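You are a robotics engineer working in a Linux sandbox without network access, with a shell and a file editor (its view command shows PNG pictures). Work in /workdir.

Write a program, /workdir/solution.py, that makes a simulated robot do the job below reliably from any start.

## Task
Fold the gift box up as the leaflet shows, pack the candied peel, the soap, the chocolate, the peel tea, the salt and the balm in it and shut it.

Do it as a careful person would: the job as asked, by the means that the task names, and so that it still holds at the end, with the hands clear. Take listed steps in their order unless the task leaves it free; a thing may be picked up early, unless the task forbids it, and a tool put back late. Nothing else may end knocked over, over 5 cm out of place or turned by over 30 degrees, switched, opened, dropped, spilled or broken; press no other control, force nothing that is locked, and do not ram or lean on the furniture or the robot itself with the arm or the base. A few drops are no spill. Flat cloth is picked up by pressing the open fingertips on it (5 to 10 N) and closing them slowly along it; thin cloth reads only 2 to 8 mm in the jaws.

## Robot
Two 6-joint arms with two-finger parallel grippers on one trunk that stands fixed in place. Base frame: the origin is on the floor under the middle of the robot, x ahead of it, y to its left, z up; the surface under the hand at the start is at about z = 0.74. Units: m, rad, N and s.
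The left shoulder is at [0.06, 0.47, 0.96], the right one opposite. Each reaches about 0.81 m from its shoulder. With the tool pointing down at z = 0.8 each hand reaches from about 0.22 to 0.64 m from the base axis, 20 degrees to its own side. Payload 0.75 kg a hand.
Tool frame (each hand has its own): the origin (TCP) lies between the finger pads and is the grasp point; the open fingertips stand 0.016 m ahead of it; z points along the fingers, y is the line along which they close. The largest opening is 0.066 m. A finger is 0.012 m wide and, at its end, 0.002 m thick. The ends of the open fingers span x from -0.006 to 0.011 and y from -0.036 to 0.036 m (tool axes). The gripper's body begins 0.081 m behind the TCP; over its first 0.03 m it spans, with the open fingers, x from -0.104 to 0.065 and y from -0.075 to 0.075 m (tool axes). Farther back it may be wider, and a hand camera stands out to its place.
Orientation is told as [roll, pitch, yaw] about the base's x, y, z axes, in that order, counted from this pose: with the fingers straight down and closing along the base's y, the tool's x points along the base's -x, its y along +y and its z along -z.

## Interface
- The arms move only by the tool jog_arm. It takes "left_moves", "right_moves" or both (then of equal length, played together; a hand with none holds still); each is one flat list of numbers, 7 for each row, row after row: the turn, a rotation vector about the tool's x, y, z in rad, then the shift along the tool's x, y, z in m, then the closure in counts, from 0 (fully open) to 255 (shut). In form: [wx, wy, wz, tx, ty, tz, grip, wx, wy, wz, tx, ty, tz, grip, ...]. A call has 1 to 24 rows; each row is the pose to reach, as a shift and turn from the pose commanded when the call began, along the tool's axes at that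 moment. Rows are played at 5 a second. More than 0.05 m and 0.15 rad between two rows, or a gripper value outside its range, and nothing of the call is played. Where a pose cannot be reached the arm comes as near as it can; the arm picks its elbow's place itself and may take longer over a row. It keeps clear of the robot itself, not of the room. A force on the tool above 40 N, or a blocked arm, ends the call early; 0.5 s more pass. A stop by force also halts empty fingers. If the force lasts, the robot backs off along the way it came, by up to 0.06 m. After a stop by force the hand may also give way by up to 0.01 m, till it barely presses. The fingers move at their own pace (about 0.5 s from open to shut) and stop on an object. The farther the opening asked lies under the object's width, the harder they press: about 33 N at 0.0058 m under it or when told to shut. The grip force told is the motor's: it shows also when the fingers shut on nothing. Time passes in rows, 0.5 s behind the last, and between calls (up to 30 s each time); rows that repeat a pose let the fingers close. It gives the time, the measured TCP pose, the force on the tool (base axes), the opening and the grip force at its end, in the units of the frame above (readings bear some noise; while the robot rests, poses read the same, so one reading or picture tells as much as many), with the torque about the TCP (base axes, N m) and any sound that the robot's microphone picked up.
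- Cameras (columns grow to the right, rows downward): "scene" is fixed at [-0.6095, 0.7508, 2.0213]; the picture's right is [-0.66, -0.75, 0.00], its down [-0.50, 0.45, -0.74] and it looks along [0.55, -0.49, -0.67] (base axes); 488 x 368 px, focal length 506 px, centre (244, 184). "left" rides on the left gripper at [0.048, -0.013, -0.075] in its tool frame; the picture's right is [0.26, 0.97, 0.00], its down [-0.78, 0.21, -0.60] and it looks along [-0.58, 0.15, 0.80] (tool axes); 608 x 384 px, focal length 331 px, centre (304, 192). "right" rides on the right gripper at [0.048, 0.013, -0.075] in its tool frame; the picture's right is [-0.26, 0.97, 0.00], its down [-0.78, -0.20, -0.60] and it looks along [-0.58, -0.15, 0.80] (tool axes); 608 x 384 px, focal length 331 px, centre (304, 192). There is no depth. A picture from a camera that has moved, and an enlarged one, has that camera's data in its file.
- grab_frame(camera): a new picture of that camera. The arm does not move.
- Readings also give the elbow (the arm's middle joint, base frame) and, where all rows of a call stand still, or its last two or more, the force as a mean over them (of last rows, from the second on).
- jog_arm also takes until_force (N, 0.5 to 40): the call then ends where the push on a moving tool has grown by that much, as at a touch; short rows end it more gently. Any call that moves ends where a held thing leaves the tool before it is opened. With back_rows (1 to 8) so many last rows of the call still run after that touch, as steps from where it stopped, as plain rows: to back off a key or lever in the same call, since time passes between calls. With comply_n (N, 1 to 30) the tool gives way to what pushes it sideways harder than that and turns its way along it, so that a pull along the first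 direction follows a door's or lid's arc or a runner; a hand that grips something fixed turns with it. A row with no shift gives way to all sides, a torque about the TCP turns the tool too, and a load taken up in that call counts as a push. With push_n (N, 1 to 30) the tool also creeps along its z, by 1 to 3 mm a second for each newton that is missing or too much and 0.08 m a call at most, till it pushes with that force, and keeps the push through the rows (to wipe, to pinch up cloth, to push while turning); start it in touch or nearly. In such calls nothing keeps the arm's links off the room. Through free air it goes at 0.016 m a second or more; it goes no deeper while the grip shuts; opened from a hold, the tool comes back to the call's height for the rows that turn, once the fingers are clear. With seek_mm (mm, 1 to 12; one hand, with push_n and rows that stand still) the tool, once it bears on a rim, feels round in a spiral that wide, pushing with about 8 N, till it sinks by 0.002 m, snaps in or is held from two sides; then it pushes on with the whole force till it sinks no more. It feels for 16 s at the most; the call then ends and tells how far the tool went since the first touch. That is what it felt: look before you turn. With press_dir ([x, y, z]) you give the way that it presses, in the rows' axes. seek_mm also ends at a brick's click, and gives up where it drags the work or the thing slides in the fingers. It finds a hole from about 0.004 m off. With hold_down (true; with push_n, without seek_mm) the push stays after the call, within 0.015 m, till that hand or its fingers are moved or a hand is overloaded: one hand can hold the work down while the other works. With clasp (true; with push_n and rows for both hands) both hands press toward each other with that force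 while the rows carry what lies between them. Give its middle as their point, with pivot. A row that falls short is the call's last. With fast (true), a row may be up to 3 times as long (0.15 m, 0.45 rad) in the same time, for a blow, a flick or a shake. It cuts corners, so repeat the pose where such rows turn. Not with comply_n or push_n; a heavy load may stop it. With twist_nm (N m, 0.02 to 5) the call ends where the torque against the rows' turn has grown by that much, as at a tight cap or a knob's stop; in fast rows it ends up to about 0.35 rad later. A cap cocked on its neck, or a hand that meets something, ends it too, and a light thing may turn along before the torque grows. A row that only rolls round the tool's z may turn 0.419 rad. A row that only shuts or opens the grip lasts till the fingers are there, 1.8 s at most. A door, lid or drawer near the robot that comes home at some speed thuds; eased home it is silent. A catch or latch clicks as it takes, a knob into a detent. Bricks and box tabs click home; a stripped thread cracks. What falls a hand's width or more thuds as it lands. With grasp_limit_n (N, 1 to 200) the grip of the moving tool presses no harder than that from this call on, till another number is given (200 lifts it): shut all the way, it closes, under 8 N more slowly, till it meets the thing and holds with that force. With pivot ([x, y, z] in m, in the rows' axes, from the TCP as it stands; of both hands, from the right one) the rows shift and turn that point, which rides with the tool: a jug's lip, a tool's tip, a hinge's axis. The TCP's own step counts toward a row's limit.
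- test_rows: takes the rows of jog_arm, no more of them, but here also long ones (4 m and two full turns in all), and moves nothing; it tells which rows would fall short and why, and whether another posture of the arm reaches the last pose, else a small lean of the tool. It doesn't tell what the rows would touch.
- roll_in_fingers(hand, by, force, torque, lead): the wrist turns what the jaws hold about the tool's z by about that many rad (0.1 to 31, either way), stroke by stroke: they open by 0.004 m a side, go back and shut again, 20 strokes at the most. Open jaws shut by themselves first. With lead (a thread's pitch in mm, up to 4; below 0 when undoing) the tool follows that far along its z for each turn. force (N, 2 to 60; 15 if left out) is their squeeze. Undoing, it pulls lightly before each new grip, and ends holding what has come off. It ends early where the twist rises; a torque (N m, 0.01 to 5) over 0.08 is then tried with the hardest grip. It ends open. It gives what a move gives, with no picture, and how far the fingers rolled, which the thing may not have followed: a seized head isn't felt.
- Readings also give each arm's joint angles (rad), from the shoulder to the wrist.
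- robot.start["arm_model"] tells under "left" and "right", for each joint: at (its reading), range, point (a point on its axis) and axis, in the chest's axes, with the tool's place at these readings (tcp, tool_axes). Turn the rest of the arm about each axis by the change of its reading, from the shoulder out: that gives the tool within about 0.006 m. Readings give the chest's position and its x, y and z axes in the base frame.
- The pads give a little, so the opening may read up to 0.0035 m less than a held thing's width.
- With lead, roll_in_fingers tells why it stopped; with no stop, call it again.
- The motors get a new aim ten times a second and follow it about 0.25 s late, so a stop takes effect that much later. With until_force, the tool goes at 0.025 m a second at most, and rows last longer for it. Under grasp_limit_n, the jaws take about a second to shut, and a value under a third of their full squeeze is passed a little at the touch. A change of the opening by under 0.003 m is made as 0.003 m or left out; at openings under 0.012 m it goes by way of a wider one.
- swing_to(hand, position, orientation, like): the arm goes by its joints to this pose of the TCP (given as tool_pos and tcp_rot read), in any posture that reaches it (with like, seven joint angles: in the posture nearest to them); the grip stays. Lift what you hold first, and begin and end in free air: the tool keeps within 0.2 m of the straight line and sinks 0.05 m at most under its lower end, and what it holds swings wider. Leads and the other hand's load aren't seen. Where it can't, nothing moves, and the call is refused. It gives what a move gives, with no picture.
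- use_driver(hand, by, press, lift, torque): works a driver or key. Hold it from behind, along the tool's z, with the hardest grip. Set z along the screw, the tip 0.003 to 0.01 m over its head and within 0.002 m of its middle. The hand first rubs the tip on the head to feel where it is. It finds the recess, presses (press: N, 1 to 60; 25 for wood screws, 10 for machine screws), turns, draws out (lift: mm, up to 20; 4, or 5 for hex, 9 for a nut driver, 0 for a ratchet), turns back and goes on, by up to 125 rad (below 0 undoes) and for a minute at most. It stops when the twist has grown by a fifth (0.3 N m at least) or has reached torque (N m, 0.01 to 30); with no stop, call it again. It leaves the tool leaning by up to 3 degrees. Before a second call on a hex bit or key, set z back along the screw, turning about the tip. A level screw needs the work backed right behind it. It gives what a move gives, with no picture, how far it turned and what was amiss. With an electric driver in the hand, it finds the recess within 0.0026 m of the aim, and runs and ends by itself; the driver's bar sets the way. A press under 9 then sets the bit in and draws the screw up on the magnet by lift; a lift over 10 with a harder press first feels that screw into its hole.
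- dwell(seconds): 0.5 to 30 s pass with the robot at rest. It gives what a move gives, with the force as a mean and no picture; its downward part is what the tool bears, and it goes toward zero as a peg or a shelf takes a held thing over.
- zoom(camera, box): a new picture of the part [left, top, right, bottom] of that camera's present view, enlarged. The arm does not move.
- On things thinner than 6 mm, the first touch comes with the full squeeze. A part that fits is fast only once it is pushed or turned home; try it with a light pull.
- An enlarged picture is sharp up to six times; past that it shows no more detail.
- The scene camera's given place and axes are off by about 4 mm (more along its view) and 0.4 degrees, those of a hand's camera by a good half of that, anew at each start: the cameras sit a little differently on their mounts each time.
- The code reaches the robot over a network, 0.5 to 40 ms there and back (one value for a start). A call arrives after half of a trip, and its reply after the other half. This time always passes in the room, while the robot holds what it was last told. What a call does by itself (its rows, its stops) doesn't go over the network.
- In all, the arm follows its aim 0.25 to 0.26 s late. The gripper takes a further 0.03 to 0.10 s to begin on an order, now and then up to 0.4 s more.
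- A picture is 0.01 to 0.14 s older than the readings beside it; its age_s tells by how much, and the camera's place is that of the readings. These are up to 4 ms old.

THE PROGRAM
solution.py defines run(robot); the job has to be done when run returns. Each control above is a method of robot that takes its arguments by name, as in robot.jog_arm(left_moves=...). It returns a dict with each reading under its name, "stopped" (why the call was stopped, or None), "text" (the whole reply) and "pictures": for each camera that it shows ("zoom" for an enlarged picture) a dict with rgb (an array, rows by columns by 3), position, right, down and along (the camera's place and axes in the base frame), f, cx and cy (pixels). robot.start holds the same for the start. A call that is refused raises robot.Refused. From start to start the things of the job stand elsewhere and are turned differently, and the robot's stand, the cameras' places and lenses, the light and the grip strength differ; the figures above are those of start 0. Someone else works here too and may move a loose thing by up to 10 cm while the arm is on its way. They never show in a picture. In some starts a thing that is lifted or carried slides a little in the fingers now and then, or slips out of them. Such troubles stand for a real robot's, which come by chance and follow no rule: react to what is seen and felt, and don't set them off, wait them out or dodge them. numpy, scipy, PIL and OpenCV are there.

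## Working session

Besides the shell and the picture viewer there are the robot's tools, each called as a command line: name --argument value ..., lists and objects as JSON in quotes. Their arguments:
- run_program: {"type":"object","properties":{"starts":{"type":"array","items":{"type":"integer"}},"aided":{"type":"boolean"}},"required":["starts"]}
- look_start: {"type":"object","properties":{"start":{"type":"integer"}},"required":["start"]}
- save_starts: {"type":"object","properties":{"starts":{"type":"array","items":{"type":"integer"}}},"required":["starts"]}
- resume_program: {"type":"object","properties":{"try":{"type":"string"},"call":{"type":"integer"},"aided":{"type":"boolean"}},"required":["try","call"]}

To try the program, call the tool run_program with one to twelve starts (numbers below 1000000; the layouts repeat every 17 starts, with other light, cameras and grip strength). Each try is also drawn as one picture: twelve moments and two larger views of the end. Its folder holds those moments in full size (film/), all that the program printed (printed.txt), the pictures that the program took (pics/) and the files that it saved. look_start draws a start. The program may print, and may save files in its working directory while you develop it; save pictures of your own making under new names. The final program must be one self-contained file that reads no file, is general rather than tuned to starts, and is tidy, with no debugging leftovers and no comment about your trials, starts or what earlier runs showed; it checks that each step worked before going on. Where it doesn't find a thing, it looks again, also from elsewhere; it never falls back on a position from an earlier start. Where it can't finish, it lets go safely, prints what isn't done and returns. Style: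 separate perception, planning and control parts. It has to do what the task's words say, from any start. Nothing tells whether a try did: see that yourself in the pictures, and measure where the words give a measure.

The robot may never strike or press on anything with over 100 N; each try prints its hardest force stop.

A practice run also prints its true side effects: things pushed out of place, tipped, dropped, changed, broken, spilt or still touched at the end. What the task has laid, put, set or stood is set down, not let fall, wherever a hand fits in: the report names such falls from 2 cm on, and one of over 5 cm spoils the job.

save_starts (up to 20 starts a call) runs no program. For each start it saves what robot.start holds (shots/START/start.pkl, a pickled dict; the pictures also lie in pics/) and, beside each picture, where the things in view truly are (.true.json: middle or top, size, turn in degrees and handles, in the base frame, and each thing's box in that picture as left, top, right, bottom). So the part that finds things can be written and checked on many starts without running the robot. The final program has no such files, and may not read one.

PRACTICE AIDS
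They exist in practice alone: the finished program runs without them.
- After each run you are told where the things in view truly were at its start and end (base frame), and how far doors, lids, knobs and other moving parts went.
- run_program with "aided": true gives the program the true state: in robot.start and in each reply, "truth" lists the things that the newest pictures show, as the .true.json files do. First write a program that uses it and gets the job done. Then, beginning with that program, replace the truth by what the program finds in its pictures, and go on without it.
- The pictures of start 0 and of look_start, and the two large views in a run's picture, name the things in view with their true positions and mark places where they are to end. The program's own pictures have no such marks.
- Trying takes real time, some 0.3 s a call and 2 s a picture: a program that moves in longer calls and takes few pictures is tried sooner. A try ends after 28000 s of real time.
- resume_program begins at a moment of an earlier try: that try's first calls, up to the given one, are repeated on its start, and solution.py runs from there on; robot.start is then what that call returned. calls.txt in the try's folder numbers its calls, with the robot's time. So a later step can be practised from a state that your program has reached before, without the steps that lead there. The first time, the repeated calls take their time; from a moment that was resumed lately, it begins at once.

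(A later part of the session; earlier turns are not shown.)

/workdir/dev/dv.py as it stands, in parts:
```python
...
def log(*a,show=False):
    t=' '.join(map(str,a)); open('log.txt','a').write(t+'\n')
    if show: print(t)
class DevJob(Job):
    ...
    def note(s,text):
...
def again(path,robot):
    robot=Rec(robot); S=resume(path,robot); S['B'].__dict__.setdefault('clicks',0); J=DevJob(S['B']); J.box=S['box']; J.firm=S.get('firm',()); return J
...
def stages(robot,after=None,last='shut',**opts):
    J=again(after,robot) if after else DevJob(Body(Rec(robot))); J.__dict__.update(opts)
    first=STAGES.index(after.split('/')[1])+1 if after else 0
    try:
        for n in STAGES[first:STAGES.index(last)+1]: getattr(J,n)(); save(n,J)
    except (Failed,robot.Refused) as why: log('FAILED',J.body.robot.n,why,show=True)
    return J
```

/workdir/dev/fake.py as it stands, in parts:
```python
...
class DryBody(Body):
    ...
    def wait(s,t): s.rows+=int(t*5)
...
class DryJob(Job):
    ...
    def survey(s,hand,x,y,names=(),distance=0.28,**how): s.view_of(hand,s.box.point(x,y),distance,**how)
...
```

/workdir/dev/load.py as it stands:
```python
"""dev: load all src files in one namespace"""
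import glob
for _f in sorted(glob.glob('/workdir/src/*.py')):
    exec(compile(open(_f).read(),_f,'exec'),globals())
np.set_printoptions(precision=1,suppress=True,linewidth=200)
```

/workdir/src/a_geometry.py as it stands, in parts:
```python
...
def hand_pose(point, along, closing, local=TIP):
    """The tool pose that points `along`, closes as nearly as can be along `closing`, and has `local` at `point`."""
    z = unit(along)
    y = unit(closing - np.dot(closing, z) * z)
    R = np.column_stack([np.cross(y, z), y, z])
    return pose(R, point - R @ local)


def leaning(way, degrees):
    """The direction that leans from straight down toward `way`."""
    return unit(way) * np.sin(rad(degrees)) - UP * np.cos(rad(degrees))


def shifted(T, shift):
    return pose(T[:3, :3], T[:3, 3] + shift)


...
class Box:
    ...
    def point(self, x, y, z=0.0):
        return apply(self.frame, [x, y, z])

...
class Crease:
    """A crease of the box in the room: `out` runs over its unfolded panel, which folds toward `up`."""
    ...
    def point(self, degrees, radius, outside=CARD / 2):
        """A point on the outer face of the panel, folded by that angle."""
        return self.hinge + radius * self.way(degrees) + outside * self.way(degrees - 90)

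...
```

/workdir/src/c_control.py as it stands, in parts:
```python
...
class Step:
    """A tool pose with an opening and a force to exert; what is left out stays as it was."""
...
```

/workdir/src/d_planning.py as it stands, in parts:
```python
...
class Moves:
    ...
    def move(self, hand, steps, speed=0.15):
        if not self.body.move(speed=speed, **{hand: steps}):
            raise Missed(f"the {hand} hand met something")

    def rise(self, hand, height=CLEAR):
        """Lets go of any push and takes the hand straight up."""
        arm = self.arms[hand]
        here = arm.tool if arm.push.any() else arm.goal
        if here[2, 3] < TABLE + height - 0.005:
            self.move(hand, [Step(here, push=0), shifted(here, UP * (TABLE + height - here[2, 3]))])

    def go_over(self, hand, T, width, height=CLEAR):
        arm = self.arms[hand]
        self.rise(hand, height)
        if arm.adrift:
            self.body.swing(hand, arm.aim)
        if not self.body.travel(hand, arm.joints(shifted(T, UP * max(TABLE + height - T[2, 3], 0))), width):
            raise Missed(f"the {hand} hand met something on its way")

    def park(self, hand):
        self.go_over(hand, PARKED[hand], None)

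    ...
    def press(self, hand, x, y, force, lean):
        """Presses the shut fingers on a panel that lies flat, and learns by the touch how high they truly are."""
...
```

View /workdir/runs/063_start12/film.png

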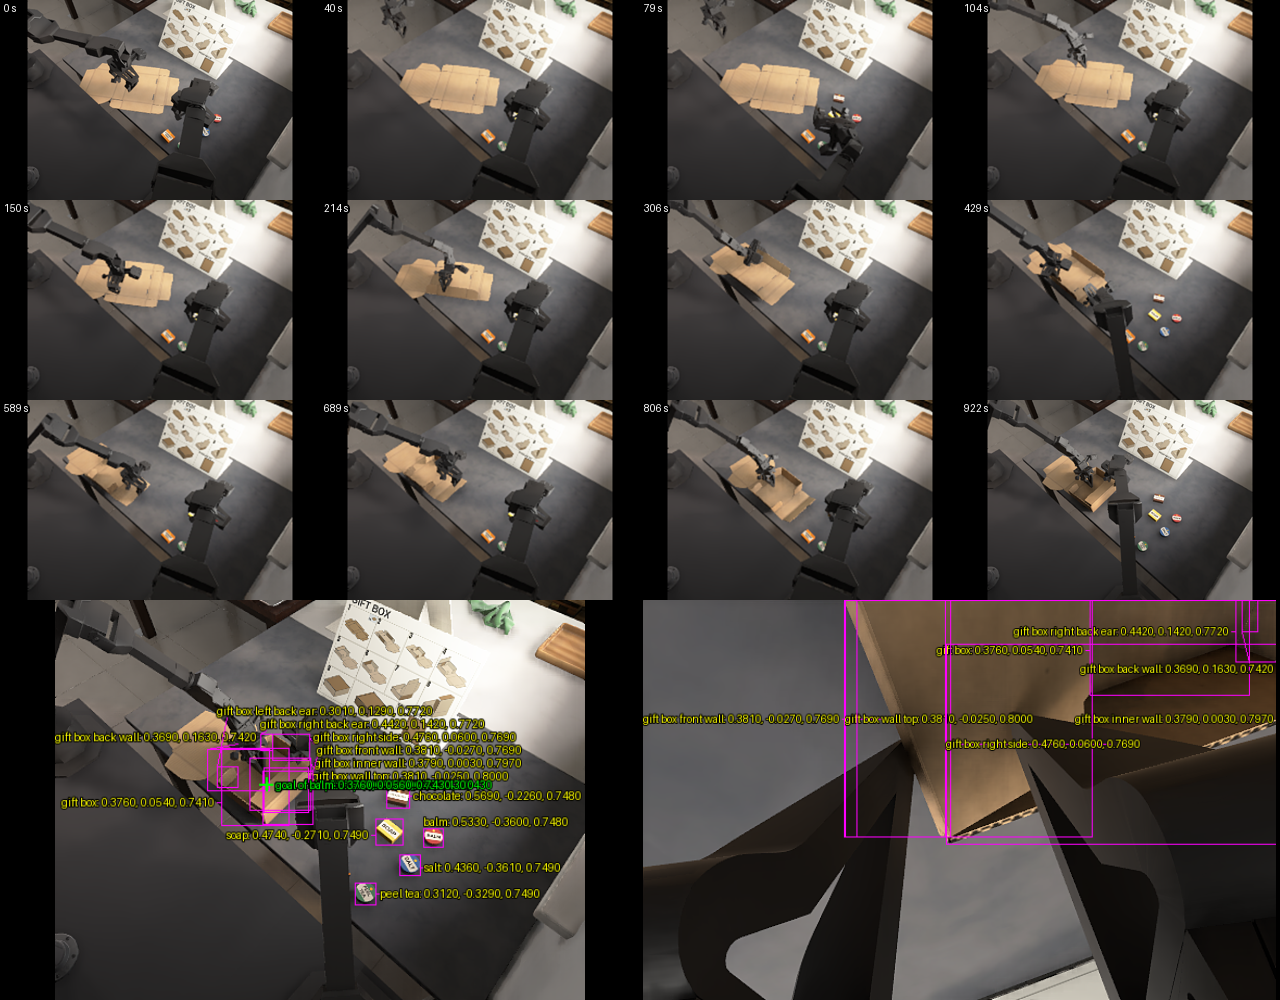

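```bash
cd /workdir
cat > solution.py <<'E'
import sys; sys.path.insert(0,'/workdir/dev')
from dv import *
def run(robot):
    J=again('063_start11/fold_sides',robot); J.show=True; J.verbose=True; J.watch='left'; B=J.body; L=J.arms['left']
    J.park('left'); J.press('right',0,-0.11,16,38)
    for name in ('left side','right side'):
        c=Crease(J.box,name,0.03)
        def P(a,lean): return hand_pose(c.point(a,0.045,CARD/2+0.002),leaning(-c.out,lean),J.box.way(1,0))
        T=shifted(P(78,25),0.01*c.out)
        J.go_over('left',T,0); J.move('left',[T]); J.move('left',[P(a,l) for a,l in np.linspace((78,25),(135,5),8)],0.04); J.note('  135')
        for f in (8,16,24,30):
            J.move('left',[Step(P(135+f*0.4,5),push=-f*UP)]*5,0.02); B.wait(3); J.note(f'  {f} N')
        B.wait(4); J.note('  held')
        J.move('left',[Step(L.tool,push=0)]+[P(a,l) for a,l in np.linspace((140,5),(80,25),6)]+[T],0.05); J.rise('left'); J.survey('left',0,0); J.note('rest')
E
```

```text
(no output)
```

resume_program --try "063_start11" --call 238 --aided true

```text
start 11: the program ran to its end; ended at 473 s after 56 calls; force stops 0; side effects: gift box front is still touched; picture: runs/064_start11/film.png
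truly, at the start (base frame, m): gift box middle [0.399, 0.06, 0.741], turned 14.0 degrees; candied peel middle [0.353, -0.23, 0.749], turned -71.0 degrees; gift box inside top [0.398, 0.061, 0.743], turned 14.0 degrees; soap middle [0.479, -0.242, 0.749], turned -123.0 degrees; chocolate middle [0.572, -0.156, 0.748], turned -77.0 degrees; peel tea middle [0.299, -0.372, 0.749], turned -97.0 degrees; salt middle [0.419, -0.365, 0.749], turned -114.0 degrees; balm middle [0.607, -0.331, 0.748], turned -76.0 degrees; gift box left side middle [0.278, 0.029, 0.741], turned to 0.0 degrees (shut 90.0, open 0.0); gift box left front ear middle [0.305, -0.075, 0.741], turned to -0.0 degrees (shut 90.0, open 0.0); gift box left back ear middle [0.252, 0.133, 0.741], turned to 0.0 degrees (shut 90.0, open 0.0); gift box front wall middle [0.426, -0.046, 0.741], turned to -0.0 degrees (shut 90.0, open 0.0); gift box wall top middle [0.433, -0.076, 0.741], turned to -0.0 degrees (shut 90.0, open 0.0); gift box back wall middle [0.372, 0.166, 0.741], turned to -0.0 degrees (shut 90.0, open 0.0); gift box inner wall middle [0.441, -0.106, 0.741], turned to -0.0 degrees (shut 90.0, open 0.0); gift box left lid wing middle [0.236, 0.242, 0.741], turned to 0.0 degrees (shut 90.0, open 0.0)
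truly, at the end (base frame, m): gift box middle [0.367, 0.204, 0.742], turned 5.0 degrees; candied peel middle [0.353, -0.23, 0.749], turned -71.0 degrees; gift box inside top [0.367, 0.206, 0.743], turned 5.0 degrees; soap middle [0.479, -0.242, 0.749], turned -123.0 degrees; chocolate middle [0.572, -0.156, 0.748], turned -77.0 degrees; peel tea middle [0.299, -0.372, 0.749], turned -97.0 degrees; salt middle [0.419, -0.365, 0.749], turned -114.0 degrees; balm middle [0.607, -0.331, 0.748], turned -76.0 degrees; gift box front wall middle [0.376, 0.095, 0.741], turned to -0.0 degrees (shut 90.0, open 0.0); gift box wall top middle [0.379, 0.065, 0.741], turned to 0.1 degrees (shut 90.0, open 0.0); gift box inner wall middle [0.381, 0.034, 0.742], turned to -0.0 degrees (shut 90.0, open 0.0); gift box left front ear middle [0.273, 0.089, 0.769], turned to -10.3 degrees (shut 90.0, open 0.0); gift box right front ear middle [0.484, 0.11, 0.77], turned to -27.8 degrees (shut 90.0, open 0.0); gift box right side middle [0.462, 0.212, 0.769], turned to 92.3 degrees (shut 90.0, open 0.0); gift box left side middle [0.269, 0.196, 0.769], turned to 87.2 degrees (shut 90.0, open 0.0); gift box back wall middle [0.358, 0.313, 0.742], turned to -0.0 degrees (shut 90.0, open 0.0)
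truly, parts that move: gift box left side turns from 90 (shut) to 0 (open) degrees: 0 at the start, 0 to 146.6 on the way, 87.2 at the end; gift box left front ear turns from 90 (shut) to 0 (open) degrees: -0 at the start, -24.3 to -0 on the way, -10.3 at the end; gift box left back ear turns from 90 (shut) to 0 (open) degrees: 0 at the start, -24.6 to 0 on the way, -10.4 at the end; gift box front wall turns from 90 (shut) to 0 (open) degrees: -0 at the start, -0 to 0.1 on the way, -0 at the end; gift box wall top turns from 90 (shut) to 0 (open) degrees: -0 at the start, -0 to 0.1 on the way, 0.1 at the end; gift box back wall turns from 90 (shut) to 0 (open) degrees: -0 at the start, -0 to 0.1 on the way, -0 at the end; gift box inner wall turns from 90 (shut) to 0 (open) degrees: -0 at the start, -0 to -0 on the way, -0 at the end; gift box left lid wing turns from 90 (shut) to 0 (open) degrees: 0 at the start, 0 to 0 on the way, 0 at the end
[246]   135: L w=0.0 sq=5 F=9 e=[-2.1 -0.7  3.5] R w=0.0 sq=19 F=17 e=[-1.9  2.  -2.4] | box [0.367, 0.204, 0.741] y5 t0 LS=128.5 RFE=-1.3
[249]   8 N: L w=0.0 sq=5 F=9 e=[-3.5  0.5 -0.9] R w=0.0 sq=19 F=18 e=[-2.   2.  -2.4] | box [0.367, 0.204, 0.741] y5 t0 LS=133.8 RFE=-1.3
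[252]   16 N: L w=0.0 sq=5 F=9 e=[-5.7  1.1 -2.9] R w=0.0 sq=20 F=18 e=[-1.9  2.  -2.4] | box [0.367, 0.204, 0.741] y5 t0 LS=137.1 LBE=-3.8 RFE=-1.3 LFE=-3.7
[255]   24 N: L w=0.0 sq=5 F=13 e=[-7.8  1.7 -5.9] R w=0.0 sq=19 F=17 e=[-1.9  2.1 -2.4] | box [0.367, 0.204, 0.741] y5 t0 LS=142.2 LBE=-12.9 RFE=-1.3 LFE=-12.7
[258]   30 N: L w=0.0 sq=5 F=16 e=[-7.7  1.9 -6.4] R w=0.0 sq=18 F=17 e=[-1.9  2.1 -2.4] | box [0.367, 0.204, 0.741] y5 t0 LS=146.1 LBE=-22.8 RFE=-1.3 LFE=-22.6
[260]   held: L w=0.0 sq=4 F=15 e=[-7.5  1.9 -6.5] R w=0.0 sq=19 F=17 e=[-1.9  2.1 -2.4] | box [0.367, 0.204, 0.741] y5 t0 LS=146.6 LBE=-24.6 RFE=-1.3 LFE=-24.3
[265] rest: (367.3,201.7,4.7) RS=80 LS=87 sh=0.96 | box [0.367, 0.204, 0.742] y5 t0 RS=79.1 LS=87.2 LBE=-10.4 RFE=-1.3 LFE=-10.3
[269]   135: L w=0.0 sq=5 F=13 e=[3.5 2.2 7.8] R w=0.0 sq=18 F=18 e=[-1.9  2.  -2.4] | box [0.367, 0.204, 0.742] y5 t0 RS=124.8 RBE=-1.3 RFE=-1.3 LFE=-10.3
[272]   8 N: L w=0.0 sq=5 F=6 e=[0.4 2.3 5.1] R w=0.0 sq=19 F=16 e=[-1.9  2.  -2.4] | box [0.367, 0.204, 0.741] y5 t0 RS=132.4 RBE=-1.3 RFE=-1.3 LFE=-10.3
[275]   16 N: L w=0.0 sq=5 F=8 e=[-1.   2.2  3.8] R w=0.0 sq=19 F=17 e=[-1.9  2.  -2.4] | box [0.367, 0.204, 0.741] y5 t0 RS=137.3 RBE=-4 RFE=-3.9 LFE=-10.3
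[278]   24 N: L w=0.0 sq=5 F=12 e=[-3.1  2.3  0.4] R w=0.0 sq=19 F=17 e=[-1.9  2.1 -2.4] | box [0.367, 0.204, 0.741] y5 t0 RS=145.1 RBE=-19.8 RFE=-19.6 LFE=-10.3
[281]   30 N: L w=0.0 sq=5 F=17 e=[-4.7  2.  -2.6] R w=0.0 sq=19 F=17 e=[-1.9  2.1 -2.4] | box [0.367, 0.204, 0.741] y5 t0 RS=151.5 RBE=-39.1 RFE=-38.8 LFE=-10.3
[283]   held: L w=0.0 sq=5 F=13 e=[-6.9  1.9 -6.6] R w=0.0 sq=19 F=18 e=[-1.9  2.1 -2.4] | box [0.367, 0.204, 0.741] y5 t0 RS=157.1 RBE=-60.2 RFE=-60 LFE=-10.3
[288] POOR FIT 0.57 (366.1,201.8,4.7) RS=92 LS=88
[291] POOR FIT 0.65 (365.8,201.9,4.6) RS=92 LS=88
[294] POOR FIT 0.68 (366.4,201.3,4.7) RS=92 LS=88
[294] rest: (366.4,201.3,4.7) RS=92 LS=88 sh=0.68 | box [0.367, 0.204, 0.742] y5 t0 RS=92.3 LS=87.2 RFE=-27.8 LFE=-10.3
```

```bash
cd /workdir; ls; wc -l src/*.py dev/*.py; cat solution.py; cat src/a_geometry.py
```

```text
dev
m.png
m_scene.png
pics
runs
shots
solution.py
src
src_v1
src_v2
start0
   380 src/a_geometry.py
   402 src/b_perception.py
   241 src/c_control.py
   298 src/d_planning.py
   365 src/e_job.py
    17 dev/an3.py
    32 dev/an_cal.py
    25 dev/an_cal2.py
     9 dev/an_det.py
    20 dev/an_items.py
    13 dev/an_k.py
    24 dev/an_sag.py
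    41 dev/an_tip.py
    18 dev/an_top.py
    41 dev/an_views.py
    71 dev/box.py
    95 dev/dv.py
    47 dev/fake.py
    77 dev/fit.py
    37 dev/kin.py
     5 dev/load.py
    15 dev/mont.py
     8 dev/ortho.py
    32 dev/t1.py
    19 dev/t2.py
     8 dev/t3.py
    25 dev/t_cal.py
    61 dev/x_lid.py
    61 dev/x_lid_062.py
    39 dev/x_lift.py
  2526 total
import sys; sys.path.insert(0,'/workdir/dev')
from dv import *
def run(robot):
    J=again('063_start11/fold_sides',robot); J.show=True; J.verbose=True; J.watch='left'; B=J.body; L=J.arms['left']
    J.park('left'); J.press('right',0,-0.11,16,38)
    for name in ('left side','right side'):
        c=Crease(J.box,name,0.03)
        def P(a,lean): return hand_pose(c.point(a,0.045,CARD/2+0.002),leaning(-c.out,lean),J.box.way(1,0))
        T=shifted(P(78,25),0.01*c.out)
        J.go_over('left',T,0); J.move('left',[T]); J.move('left',[P(a,l) for a,l in np.linspace((78,25),(135,5),8)],0.04); J.note('  135')
        for f in (8,16,24,30):
            J.move('left',[Step(P(135+f*0.4,5),push=-f*UP)]*5,0.02); B.wait(3); J.note(f'  {f} N')
        B.wait(4); J.note('  held')
        J.move('left',[Step(L.tool,push=0)]+[P(a,l) for a,l in np.linspace((140,5),(80,25),6)]+[T],0.05); J.rise('left'); J.survey('left',0,0); J.note('rest')
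"""Folds the gift box, packs the six gifts in it and shuts it."""

import re
from collections import namedtuple
from contextlib import contextmanager

import cv2
import numpy as np
from scipy.optimize import least_squares
from scipy.spatial.transform import Rotation

# ======================================================================
# Geometry
# ======================================================================

UP = np.array([0.0, 0.0, 1.0])
DOWN_POSE = np.diag([-1.0, 1.0, -1.0])
HANDS = ("left", "right")
OTHER = {"left": "right", "right": "left"}
TABLE = 0.74
rad = np.radians


class Failed(Exception):
    """A step that could not be done."""


class Missed(Failed):
    """An attempt that went wrong and may be made again."""


def vec(*values):
    return np.array(values, float)


def unit(v):
    v = np.asarray(v, float)
    return v / np.linalg.norm(v)


def apart(a, b):
    """The level distance between two points."""
    return np.hypot(a[0] - b[0], a[1] - b[1])


def wrap(angle):
    return (angle + np.pi) % (2 * np.pi) - np.pi


def turn(rotvec):
    return cv2.Rodrigues(np.asarray(rotvec, float))[0]


def turn_of(R):
    return Rotation.from_matrix(R).as_rotvec()


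def pose(R=np.eye(3), p=(0, 0, 0)):
    T = np.eye(4)
    T[:3, :3] = R
    T[:3, 3] = p
    return T


def inverse(T):
    return pose(T[:3, :3].T, -T[:3, :3].T @ T[:3, 3])


def apply(T, points):
    return np.asarray(points, float) @ T[:3, :3].T + T[:3, 3]


def twist(x):
    """Pose from a rotation vector and a shift."""
    return pose(turn(x[:3]), x[3:6])


def twist_of(T):
    return np.r_[turn_of(T[:3, :3]), T[:3, 3]]


def blend(A, B, t):
    R = A[:3, :3] @ turn(t * turn_of(A[:3, :3].T @ B[:3, :3]))
    return pose(R, (1 - t) * A[:3, 3] + t * B[:3, 3])


def on_table(x, y, yaw, height=0.0):
    return pose(turn([0, 0, yaw]), [x, y, TABLE + height])


# ======================================================================
# The robot's shape
# ======================================================================

SHOULDER = {"left": vec(0.06, 0.47, 0.96), "right": vec(0.06, -0.47, 0.96)}
MIRROR = {"left": -1.0, "right": 1.0}
UPPER_ARM, FOREARM, WRIST, CRANK = 0.3059, 0.2999, 0.1997, 0.196
Q_LOW = vec(-3.05, -1.81, 0.04, -3.05, -1.83, -3.05)
Q_HIGH = vec(3.05, 1.22, 3.10, 3.05, 2.19, 3.05)
OPEN = 0.066
TIP = vec(0.004, 0.0, 0.016)
FLARE = 0.096
FINGER = np.array([
    (0.0089, 0.0, 0.016), (-0.0007, 0.0, 0.016), (0.0089, 0.002, 0.016), (-0.0007, 0.002, 0.016),
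    (0.0195, 0.005, -0.035), (0.0195, 0.023, -0.035), (0.031, 0.006, -0.050), (0.031, 0.029, -0.050),
    (-0.027, 0.007, -0.058), (-0.027, 0.030, -0.058), (0.033, 0.007, -0.060), (0.033, 0.030, -0.060),
    (0.022, 0.009, -0.081), (0.022, 0.028, -0.081), (-0.022, 0.009, -0.081), (-0.022, 0.028, -0.081)])


def finger_hulls(width):
    """Corner points of the two fingers in the tool frame."""
    return [(FINGER + [0, width / 2, 0]) * [1, side, 1] for side in (1, -1)]


def finger_points(T, width, side=0):
    """Corner points of one finger (side +1 or -1) or of both, with the tool at T."""
    return apply(T, np.vstack([hull for s, hull in zip((1, -1), finger_hulls(width)) if s != -side]))


def pad_end(side, width):
    """The middle of a pad's end in the tool frame; side 0 for the middle between both."""
    return TIP + [0, side * width / 2, 0]


def block(low, high):
    return np.array([[x, y, z] for x in (low[0], high[0]) for y in (low[1], high[1]) for z in (low[2], high[2])])


def hand_hulls(width):
    """Convex parts that cover a hand, in the tool frame."""
    return finger_hulls(width) + [block((-0.035, -0.075, -0.13), (0.035, 0.075, -0.081)),
                                  block((-0.104, -0.025, -0.14), (-0.03, 0.025, -0.081)),
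                                  block((0.03, -0.035, -0.11), (0.068, 0.035, -0.065)),
                                  block((-0.04, -0.045, -0.23), (0.04, 0.045, -0.11))]


def hand_pose(point, along, closing, local=TIP):
    """The tool pose that points `along`, closes as nearly as can be along `closing`, and has `local` at `point`."""
    z = unit(along)
    y = unit(closing - np.dot(closing, z) * z)
    R = np.column_stack([np.cross(y, z), y, z])
    return pose(R, point - R @ local)


def leaning(way, degrees):
    """The direction that leans from straight down toward `way`."""
    return unit(way) * np.sin(rad(degrees)) - UP * np.cos(rad(degrees))


def shifted(T, shift):
    return pose(T[:3, :3], T[:3, 3] + shift)


def finger_pose(point, along, closing, side=0, width=0.0):
    """The pose with the end of one pad (side +1 or -1; 0 for both) over a point and down at its height."""
    T = hand_pose(point, along, closing, pad_end(side, width))
    return shifted(T, UP * (point[2] - finger_points(T, width, side)[:, 2].min()))


def chain(hand, q):
    """Elbow, wrist and tool pose at the joint angles q."""
    s = MIRROR[hand]
    waist = turn([0, 0, s * q[0]])
    elbow = SHOULDER[hand] + waist @ vec(np.sin(q[1] + CRANK), 0, np.cos(q[1] + CRANK)) * UPPER_ARM
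    forearm = waist @ turn([0, q[1] + q[2], 0])
    wrist = elbow + forearm[:, 2] * FOREARM
    R = forearm @ turn([0, 0, s * q[3]]) @ turn([0, q[4], 0]) @ turn([0, 0, s * q[5]])
    return elbow, wrist, pose(R, wrist + WRIST * R[:, 2])


def forward(hand, q):
    return chain(hand, q)[2]


def joint_loads(hand, q, point, force):
    """The torques with which the joints exert that force at that point."""
    s = MIRROR[hand]
    elbow, wrist, tool = chain(hand, q)
    across = turn([0, 0, s * q[0]])[:, 1]
    forearm = unit(wrist - elbow)
    axes = [s * UP, across, across, s * forearm, turn(s * q[3] * forearm) @ across, s * tool[:3, 2]]
    hubs = [SHOULDER[hand], SHOULDER[hand], elbow, wrist, wrist, wrist]
    return np.array([axis @ np.cross(point - hub, force) for axis, hub in zip(axes, hubs)])


def joints_for(hand, T):
    """Joint angles that give the tool pose T, or None where the arm is too short."""
    w = T[:3, 3] - WRIST * T[:3, 2] - SHOULDER[hand]
    azimuth, out = np.arctan2(w[1], w[0]), np.hypot(w[0], w[1])
    cos_bend = (w @ w - UPPER_ARM ** 2 - FOREARM ** 2) / (2 * UPPER_ARM * FOREARM)
    if abs(cos_bend) >= 1:
        return None
    bend = np.arccos(cos_bend)
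    upper = np.arctan2(out, w[2]) - np.arctan2(FOREARM * np.sin(bend), UPPER_ARM + FOREARM * cos_bend)
    M = (turn([0, 0, azimuth]) @ turn([0, upper + bend, 0])).T @ T[:3, :3]
    s = MIRROR[hand]
    return vec(s * azimuth, upper - CRANK, bend + CRANK, s * np.arctan2(M[1, 2], M[0, 2]),
               np.arccos(np.clip(M[2, 2], -1, 1)), s * np.arctan2(M[2, 1], -M[2, 0]))


class ArmErrors:
    """How an arm truly stands, against its readings: joint zeros, foot and camera mount."""

    SPREAD = np.r_[0.03, 0.012, 0.012, 0.06, 0.035, 0.06, [0.006] * 2, [0.005] * 3, [0.004] * 3, [0.003] * 3]

    def __init__(self, hand, values=None):
        self.hand = hand
        self.values = np.zeros(len(self.SPREAD)) if values is None else values
        v = self.values
        self.zeros = v[:6]
        tilt = turn([v[6], v[7], 0])
        self.foot = pose(tilt, SHOULDER[hand] - tilt @ SHOULDER[hand] + v[8:11])
        self.mount_turn = turn(v[11:14])
        self.mount_shift = v[14:17]

    def tool(self, q, read):
        return self.foot @ forward(self.hand, q + self.zeros) @ inverse(forward(self.hand, q)) @ read

    def mount(self, told):
        return pose(self.mount_turn @ told[:3, :3], told[:3, 3] + self.mount_shift)

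    def joints(self, T):
        q = joints_for(self.hand, inverse(self.foot) @ T)
        return None if q is None else q - self.zeros


# ======================================================================
# The box's shape: X across, Y from the front wall to the lid, origin in the floor's middle
# ======================================================================

CARD = 0.0028
HALF_X, HALF_Y, WALL = 0.0965, 0.0815, 0.055
FOLDING_PLACE = vec(0.388, 0.205, 0.0)


def _mirrored(outline):
    return [(-x, y) for x, y in outline[::-1]]


def _flipped(outline):
    return [(x, -y) for x, y in outline[::-1]]


def _both(half):
    return half + _mirrored(half)


_SIDE = [(0.0965, -0.0786), (0.1512, -0.0786), (0.1512, 0.0786), (0.0965, 0.0786)]
_EAR = [(0.0994, 0.0786), (0.1494, 0.0786), (0.1494, 0.118), (0.1394, 0.1378), (0.0994, 0.1378)]
_WING = [(0.0918, 0.1428), (0.101, 0.1444), (0.1102, 0.1504), (0.1206, 0.1612), (0.1302, 0.1756),
         (0.1388, 0.1944), (0.1388, 0.264), (0.0918, 0.2822)]
_INNER = [(0.0358, -0.1956), (0.0375, -0.1988), (0.068, -0.1988), (0.0698, -0.1956), (0.0907, -0.1956),
          (0.0936, -0.1432)]

# name: (parent, a point of the crease, its axis, outline)
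PANELS = {
    "floor": (None, (0, 0), (1, 0), _both([(0.0965, -0.0815), (0.0965, 0.0815)])),
    "right side": ("floor", (0.0965, 0), (0, -1), _SIDE),
    "left side": ("floor", (-0.0965, 0), (0, 1), _mirrored(_SIDE)),
    "right back ear": ("right side", (0.1244, 0.0786), (1, 0), _EAR),
    "left back ear": ("left side", (-0.1244, 0.0786), (1, 0), _mirrored(_EAR)),
    "right front ear": ("right side", (0.1244, -0.0786), (-1, 0), _flipped(_EAR)),
    "left front ear": ("left side", (-0.1244, -0.0786), (-1, 0), _flipped(_mirrored(_EAR))),
    "front wall": ("floor", (0, -0.0815), (-1, 0), _both([(0.0978, -0.1376), (0.0978, -0.0815)])),
    "wall top": ("front wall", (0, -0.1368), (-1, 0), _both([(0.094, -0.1432), (0.094, -0.1376)])),
    "inner wall": ("wall top", (0, -0.1432), (-1, 0), _both(_INNER)),
    "back wall": ("floor", (0, 0.0815), (1, 0), _both([(0.0963, 0.0815), (0.0963, 0.1368)])),
    "lid": ("back wall", (0, 0.1368), (1, 0), _both([(0.0922, 0.1368), (0.0922, 0.289)])),
    "right lid wing": ("lid", (0.0918, 0.2128), (0, -1), _WING),
    "left lid wing": ("lid", (-0.0918, 0.2128), (0, 1), _mirrored(_WING)),
    "lid flap": ("lid", (0, 0.289), (1, 0), _both([(0.087, 0.289), (0.0752, 0.3352)])),
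}
NAMES = list(PANELS)
OUTLINES = {name: np.array([(x, y, 0.0) for x, y in PANELS[name][3]]) for name in NAMES}


class Box:
    """Where the box lies and how far each crease is folded."""

    def __init__(self, place, angles=None):
        self.place = np.array(place, float)
        self.angles = dict.fromkeys(NAMES[1:], 0.0)
        self.angles.update(angles or {})

    @property
    def frame(self):
        return on_table(*self.place, CARD / 2)

    def fold(self, *names):
        """The sum of those creases' folds, in degrees."""
        return np.degrees(sum(self.angles[name] for name in names))

    def folded(self, angles):
        return Box(self.place, {**self.angles, **angles})

    def moved(self, shift):
        return Box(self.place + [*shift[:2], 0], self.angles)

    def local(self, point):
        return apply(inverse(self.frame), point)

    def corners(self):
        return np.vstack([apply(frame, OUTLINES[name]) for name, frame in self.frames().items()])

    def frames(self):
        """For each panel, the pose that takes its points on the flat blank to the room."""
        frames = {"floor": self.frame}
        for name in NAMES[1:]:
            parent, point, axis, _ = PANELS[name]
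            R, h = turn(vec(*axis, 0) * self.angles[name]), vec(*point, 0)
            frames[name] = frames[parent] @ pose(R, h - R @ h)
        return frames

    def point(self, x, y, z=0.0):
        return apply(self.frame, [x, y, z])

    def way(self, x, y, z=0.0):
        return self.frame[:3, :3] @ vec(x, y, z)


class Crease:
    """A crease of the box in the room: `out` runs over its unfolded panel, which folds toward `up`."""

    def __init__(self, box, name, at=0.0):
        parent, point, axis, _ = PANELS[name]
        frame = box.frames()[parent]
        self.hinge = apply(frame, vec(*point, 0) + at * abs(vec(*axis, 0)))
        self.axis, self.up = frame[:3, :3] @ vec(*axis, 0), frame[:3, 2]
        self.out = np.cross(self.up, self.axis)
        self.fold = np.degrees(box.angles[name])

    def way(self, degrees):
        return self.out * np.cos(rad(degrees)) + self.up * np.sin(rad(degrees))

    def point(self, degrees, radius, outside=CARD / 2):
        """A point on the outer face of the panel, folded by that angle."""
        return self.hinge + radius * self.way(degrees) + outside * self.way(degrees - 90)

    def angle_of(self, point):
        """The fold at which the panel's outer face touches that point."""
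        x, y = (point - self.hinge) @ self.out, (point - self.hinge) @ self.up
        return np.degrees(np.arctan2(y, x) + CARD / 2 / np.hypot(x, y)) % 360


def rest_after(degrees):
    """The fold that a crease keeps once it was held at that angle."""
    return 0.62 * (degrees - 8.5)


class Grip:
    """A hold on a panel by its faces: at a point of the flat blank, with the fingers pointing `along` it."""

    def __init__(self, name, point, along, side):
        self.name, self.local = name, hand_pose(vec(*point), vec(*along, 0), side * UP)

    def on(self, box):
        return box.frames()[self.name] @ self.local


# ======================================================================
# The gifts: each has a white label band across its coloured top
# ======================================================================

Kind = namedtuple("Kind", "hue shade length width")
GIFTS = {"candied peel": Kind(28, 0.95, 0.052, 0.042), "soap": Kind(54, 0.95, 0.052, 0.040),
         "chocolate": Kind(12, 0.45, 0.052, 0.042), "peel tea": Kind(145, 0.65, 0.046, 0.046),
         "salt": Kind(215, 0.8, 0.046, 0.046), "balm": Kind(0, 0.9, 0.044, 0.044)}
GIFT_HEIGHT = 0.0177


class Gift(namedtuple("Gift", "name foot along")):
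    """A gift with the middle of its underside and the level direction of its label."""

    @property
    def kind(self):
        return GIFTS[self.name]

    @property
    def round(self):
        return self.kind.length == self.kind.width
```

```bash
cd /workdir; cat src/c_control.py
```

```text
# ======================================================================
# Control
# ======================================================================

ROW_SHIFT, ROW_TURN, ROWS_A_CALL = 0.045, 0.14, 24
SAG_RATE = vec(0, 0.0223, 0.028, 0.11, 0.085, 0)
DRAG = vec(0.0038, 0.0133, 0.009, 0.0028, 0.0026, 0.006)
REVERSAL = 0.003
Q_EASY_LOW = vec(-2.5, -1.5, 0.7, -2.4, 0.3, -2.9)
Q_EASY_HIGH = vec(2.5, 1.12, 2.9, 2.4, 2.05, 2.9)
STIFFNESS = vec(85, 240, 215, 52, 80, 10)


def read_pose(reply, hand):
    R = Rotation.from_euler("xyz", reply[hand + "_tcp_rot"]).as_matrix() @ DOWN_POSE
    return pose(R, reply[hand + "_tool_pos"])


def counts(width):
    return float(np.clip(255 * (1 - width / OPEN), 0, 255))


def sag(hand, q):
    """How far the joints give under the arm's weight."""
    elbow, wrist, tool = chain(hand, q)
    load = joint_loads(hand, q, apply(tool, [0, 0, -0.11]), -UP)
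    load[:3] += joint_loads(hand, q, (elbow + wrist) / 2, -0.9 * UP)[:3]
    load[:2] += joint_loads(hand, q, (elbow + SHOULDER[hand]) / 2, -0.8 * UP)[:2]
    return SAG_RATE * load


class Step:
    """A tool pose with an opening and a force to exert; what is left out stays as it was."""

    def __init__(self, tool=None, width=None, push=None):
        self.tool, self.width = tool, width
        self.push = None if push is None else np.zeros(3) + push

    def then(self, step):
        step = step if isinstance(step, Step) else Step(step)
        return Step(*(old if new is None else new for old, new in
                      zip((self.tool, self.width, self.push), (step.tool, step.width, step.push))))

    def toward(self, step, t):
        return Step(blend(self.tool, step.tool, t), (1 - t) * self.width + t * step.width,
                    (1 - t) * self.push + t * step.push)


class Arm:
    """One arm: its readings, its errors and what it was last told."""

    def __init__(self, hand, reply):
        self.hand = hand
        self.errors = ArmErrors(hand)
        self.lift = 0.0
        self.take(reply)
        self.told_mount = inverse(self.read) @ camera_pose(reply["pictures"][hand])
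        self.grip = OPEN
        self.halted()
        self.give_up()

    def take(self, reply):
        self.read = read_pose(reply, self.hand)
        self.q = np.delete(reply[self.hand + "_joint angles"], 2)
        self.width = reply[self.hand + "_grip_width"]
        self.force = np.array(reply[self.hand + "_ft_force"])
        self.squeeze = reply[self.hand + "_gripper_force"]

    def halted(self):
        """At the start and after a stop the robot just holds the arm where it is."""
        self.ordered = forward(self.hand, self.q - sag(self.hand, self.q))
        self.adrift = True

    def give_up(self):
        """Drops what the arm was last meant to do."""
        self.wanted, self.aim = self.ordered, self.q.copy()
        self.heading, self.push = np.zeros(6), np.zeros(3)

    @property
    def tool(self):
        """Where the tool truly is."""
        return shifted(self.errors.tool(self.q, self.read), self.lift * UP)

    @property
    def goal(self):
        """Where the tool was last meant to be."""
        return shifted(self.errors.tool(self.aim, forward(self.hand, self.aim)), self.lift * UP)

    def lowest(self, side=0):
        """The height of the lowest point of one finger (side +1 or -1) or of both."""
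        return finger_points(self.tool, self.width, side)[:, 2].min()

    def hulls(self):
        """Convex parts that cover the hand and the forearm, in the room."""
        elbow, wrist, _ = chain(self.hand, self.q)
        joint = block([-0.035] * 3, [0.035] * 3)
        return [apply(self.tool, hull) for hull in hand_hulls(self.width)] + [np.vstack([elbow + joint, wrist + joint])]

    def joints(self, T):
        q = self.errors.joints(shifted(T, -self.lift * UP))
        if q is None or np.any(q < Q_LOW + 0.03) or np.any(q > Q_HIGH - 0.015):
            raise Failed(f"the {self.hand} hand cannot reach {np.round(T[:3, 3], 3)}")
        return q

    def at_ease(self, T):
        """Whether the arm takes that pose with room to spare."""
        q = self.errors.joints(T)
        return q is not None and np.all(q > Q_EASY_LOW) and np.all(q < Q_EASY_HIGH)

    def easiest(self, poses):
        """The first of the poses that the arm takes with room to spare."""
        for T in poses:
            if self.at_ease(T):
                return T
        raise Failed(f"the {self.hand} hand cannot reach its work")

    def order_for(self, q, push):
        """The pose to order so that, in spite of sag and friction, the joints come to q and exert that push."""
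        self.heading = np.clip(self.heading + (q - self.aim) / REVERSAL, -1, 1)
        self.aim, self.push = q, push
        give = joint_loads(self.hand, q, apply(forward(self.hand, q), TIP), push) / STIFFNESS
        self.wanted = forward(self.hand, q - sag(self.hand, q) + DRAG * self.heading + give)
        return self.wanted


class Body:
    """Moves the two arms along true poses."""

    def __init__(self, robot):
        self.robot = robot
        self.arms = {hand: Arm(hand, robot.start) for hand in HANDS}
        self.reply = robot.start
        self.clicks = 0

    def take(self, reply):
        self.reply = reply
        self.clicks += str(reply.get("heard")).count("click")
        for arm in self.arms.values():
            arm.take(reply)

    def swing(self, hand, q):
        arm = self.arms[hand]
        arm.heading[:] = 0
        order = arm.order_for(q, np.zeros(3))
        angles = Rotation.from_matrix(order[:3, :3] @ DOWN_POSE).as_euler("xyz")
        self.take(self.robot.swing_to(hand=hand, position=order[:3, 3].tolist(), orientation=angles.tolist(),
                                      like=np.insert(q, 2, 0).tolist()))
        arm.ordered, arm.adrift = order, False

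    def travel(self, hand, end, width=None):
        """Takes a hand through free air, by a straight way of its joints."""
        arm = self.arms[hand]
        start = arm.aim
        width = arm.grip if width is None else width
        trail = [forward(hand, start + t * (end - start)) for t in np.linspace(0, 1, 9)]
        gaps = np.array([twist_of(inverse(A) @ B) for A, B in zip(trail, trail[1:])])
        n = int(8 * max(np.linalg.norm(gaps[:, :3], axis=1).max() / 0.13,
                        np.linalg.norm(gaps[:, 3:], axis=1).max() / 0.04)) + 1
        step = Step(None, width, 0)
        return self.play({hand: [(start + (k + 1) / n * (end - start), step) for k in range(n)]})

    def limit_grip(self, hand, force):
        arm = self.arms[hand]
        self.take(self.robot.jog_arm(**{hand + "_moves": [0.0] * 6 + [counts(arm.grip)]}, grasp_limit_n=force))

    def wait(self, seconds):
        self.take(self.robot.dwell(seconds=seconds))

    def move(self, speed=0.15, **paths):
        """Takes each hand through its list of steps; two lists are played together."""
        tracks = {}
        for hand, path in paths.items():
            arm = self.arms[hand]
            tracks[hand] = [Step(arm.goal, arm.grip, arm.push)]
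            for step in path:
                tracks[hand].append(tracks[hand][-1].then(step))
        legs = max(map(len, tracks.values()))
        for track in tracks.values():
            track += [track[-1]] * (legs - len(track))
        shift = min(speed / 5, 0.03)
        plan = {hand: [] for hand in tracks}
        for k in range(1, legs):
            gaps = [twist_of(inverse(track[k - 1].tool) @ track[k].tool) for track in tracks.values()]
            n = int(max(max(np.linalg.norm(gap[3:]) / shift, np.linalg.norm(gap[:3]) / min(0.11, shift * 12))
                        for gap in gaps)) + 1
            for hand, track in tracks.items():
                steps = [track[k - 1].toward(track[k], (i + 1) / n) for i in range(n)]
                plan[hand] += [(self.arms[hand].joints(step.tool), step) for step in steps]
        return self.play(plan)

    def play(self, plan):
        """Plays the rows, and goes on where a held thing only left the fingers; tells whether all were played."""
        orders = {hand: [(self.arms[hand].order_for(q, step.push), step.width) for q, step in rows]
                  for hand, rows in plan.items()}
        played = True
        while any(orders.values()):
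            orders, call, done = self._within_limits(orders), {}, ROWS_A_CALL
            for hand, rows in orders.items():
                arm, rows = self.arms[hand], rows[:ROWS_A_CALL]
                back = inverse(arm.ordered)
                call[hand + "_moves"] = [float(v) for T, width in rows for v in (*twist_of(back @ T), counts(width))]
                arm.ordered, arm.grip = rows[-1]
            self.take(self.robot.jog_arm(**call))
            if not self.reply["stopped"]:
                orders = {hand: rows[done:] for hand, rows in orders.items()}
                continue
            for arm in self.arms.values():
                arm.halted()
            slip = re.search(r"row (\d+).*left the tool", self.reply["stopped"])
            if slip:
                orders = {hand: rows[max(int(slip[1]) - 1, 1):] or rows[-1:] for hand, rows in orders.items()}
            else:
                for hand in orders:
                    self.arms[hand].give_up()
                orders, played = {}, False
            count = max([1, *map(len, orders.values())])
            orders = {hand: orders.get(hand, [(arm.wanted, arm.grip)] * count) for hand, arm in self.arms.items()}
        return played

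    def _within_limits(self, orders):
        """Adds rows where the step between two is longer than the robot takes."""
        last = {hand: self.arms[hand].ordered for hand in orders}
        out = {hand: [] for hand in orders}
        for row in zip(*orders.values()):
            steps = [twist_of(inverse(last[hand]) @ T) for hand, (T, _) in zip(orders, row)]
            n = int(max(max(np.linalg.norm(s[:3]) / ROW_TURN, np.linalg.norm(s[3:]) / ROW_SHIFT) for s in steps)) + 1
            for hand, (T, width) in zip(orders, row):
                out[hand] += [(blend(last[hand], T, (k + 1) / n), width) for k in range(n)]
                last[hand] = T
        return out

    def look(self, hand):
        """A picture from that hand's camera, once the arm has come to rest."""
        arm = self.arms[hand]
        self.take(self.robot.dwell(seconds=0.5))
        picture = self.robot.grab_frame(camera=hand)["pictures"][hand]
        view = View(picture, hand, arm.told_mount, arm.width, arm.errors)
        for hull in self.arms[OTHER[hand]].hulls():
            view.hide(apply(inverse(view.camera), hull), 6)
        return view
```

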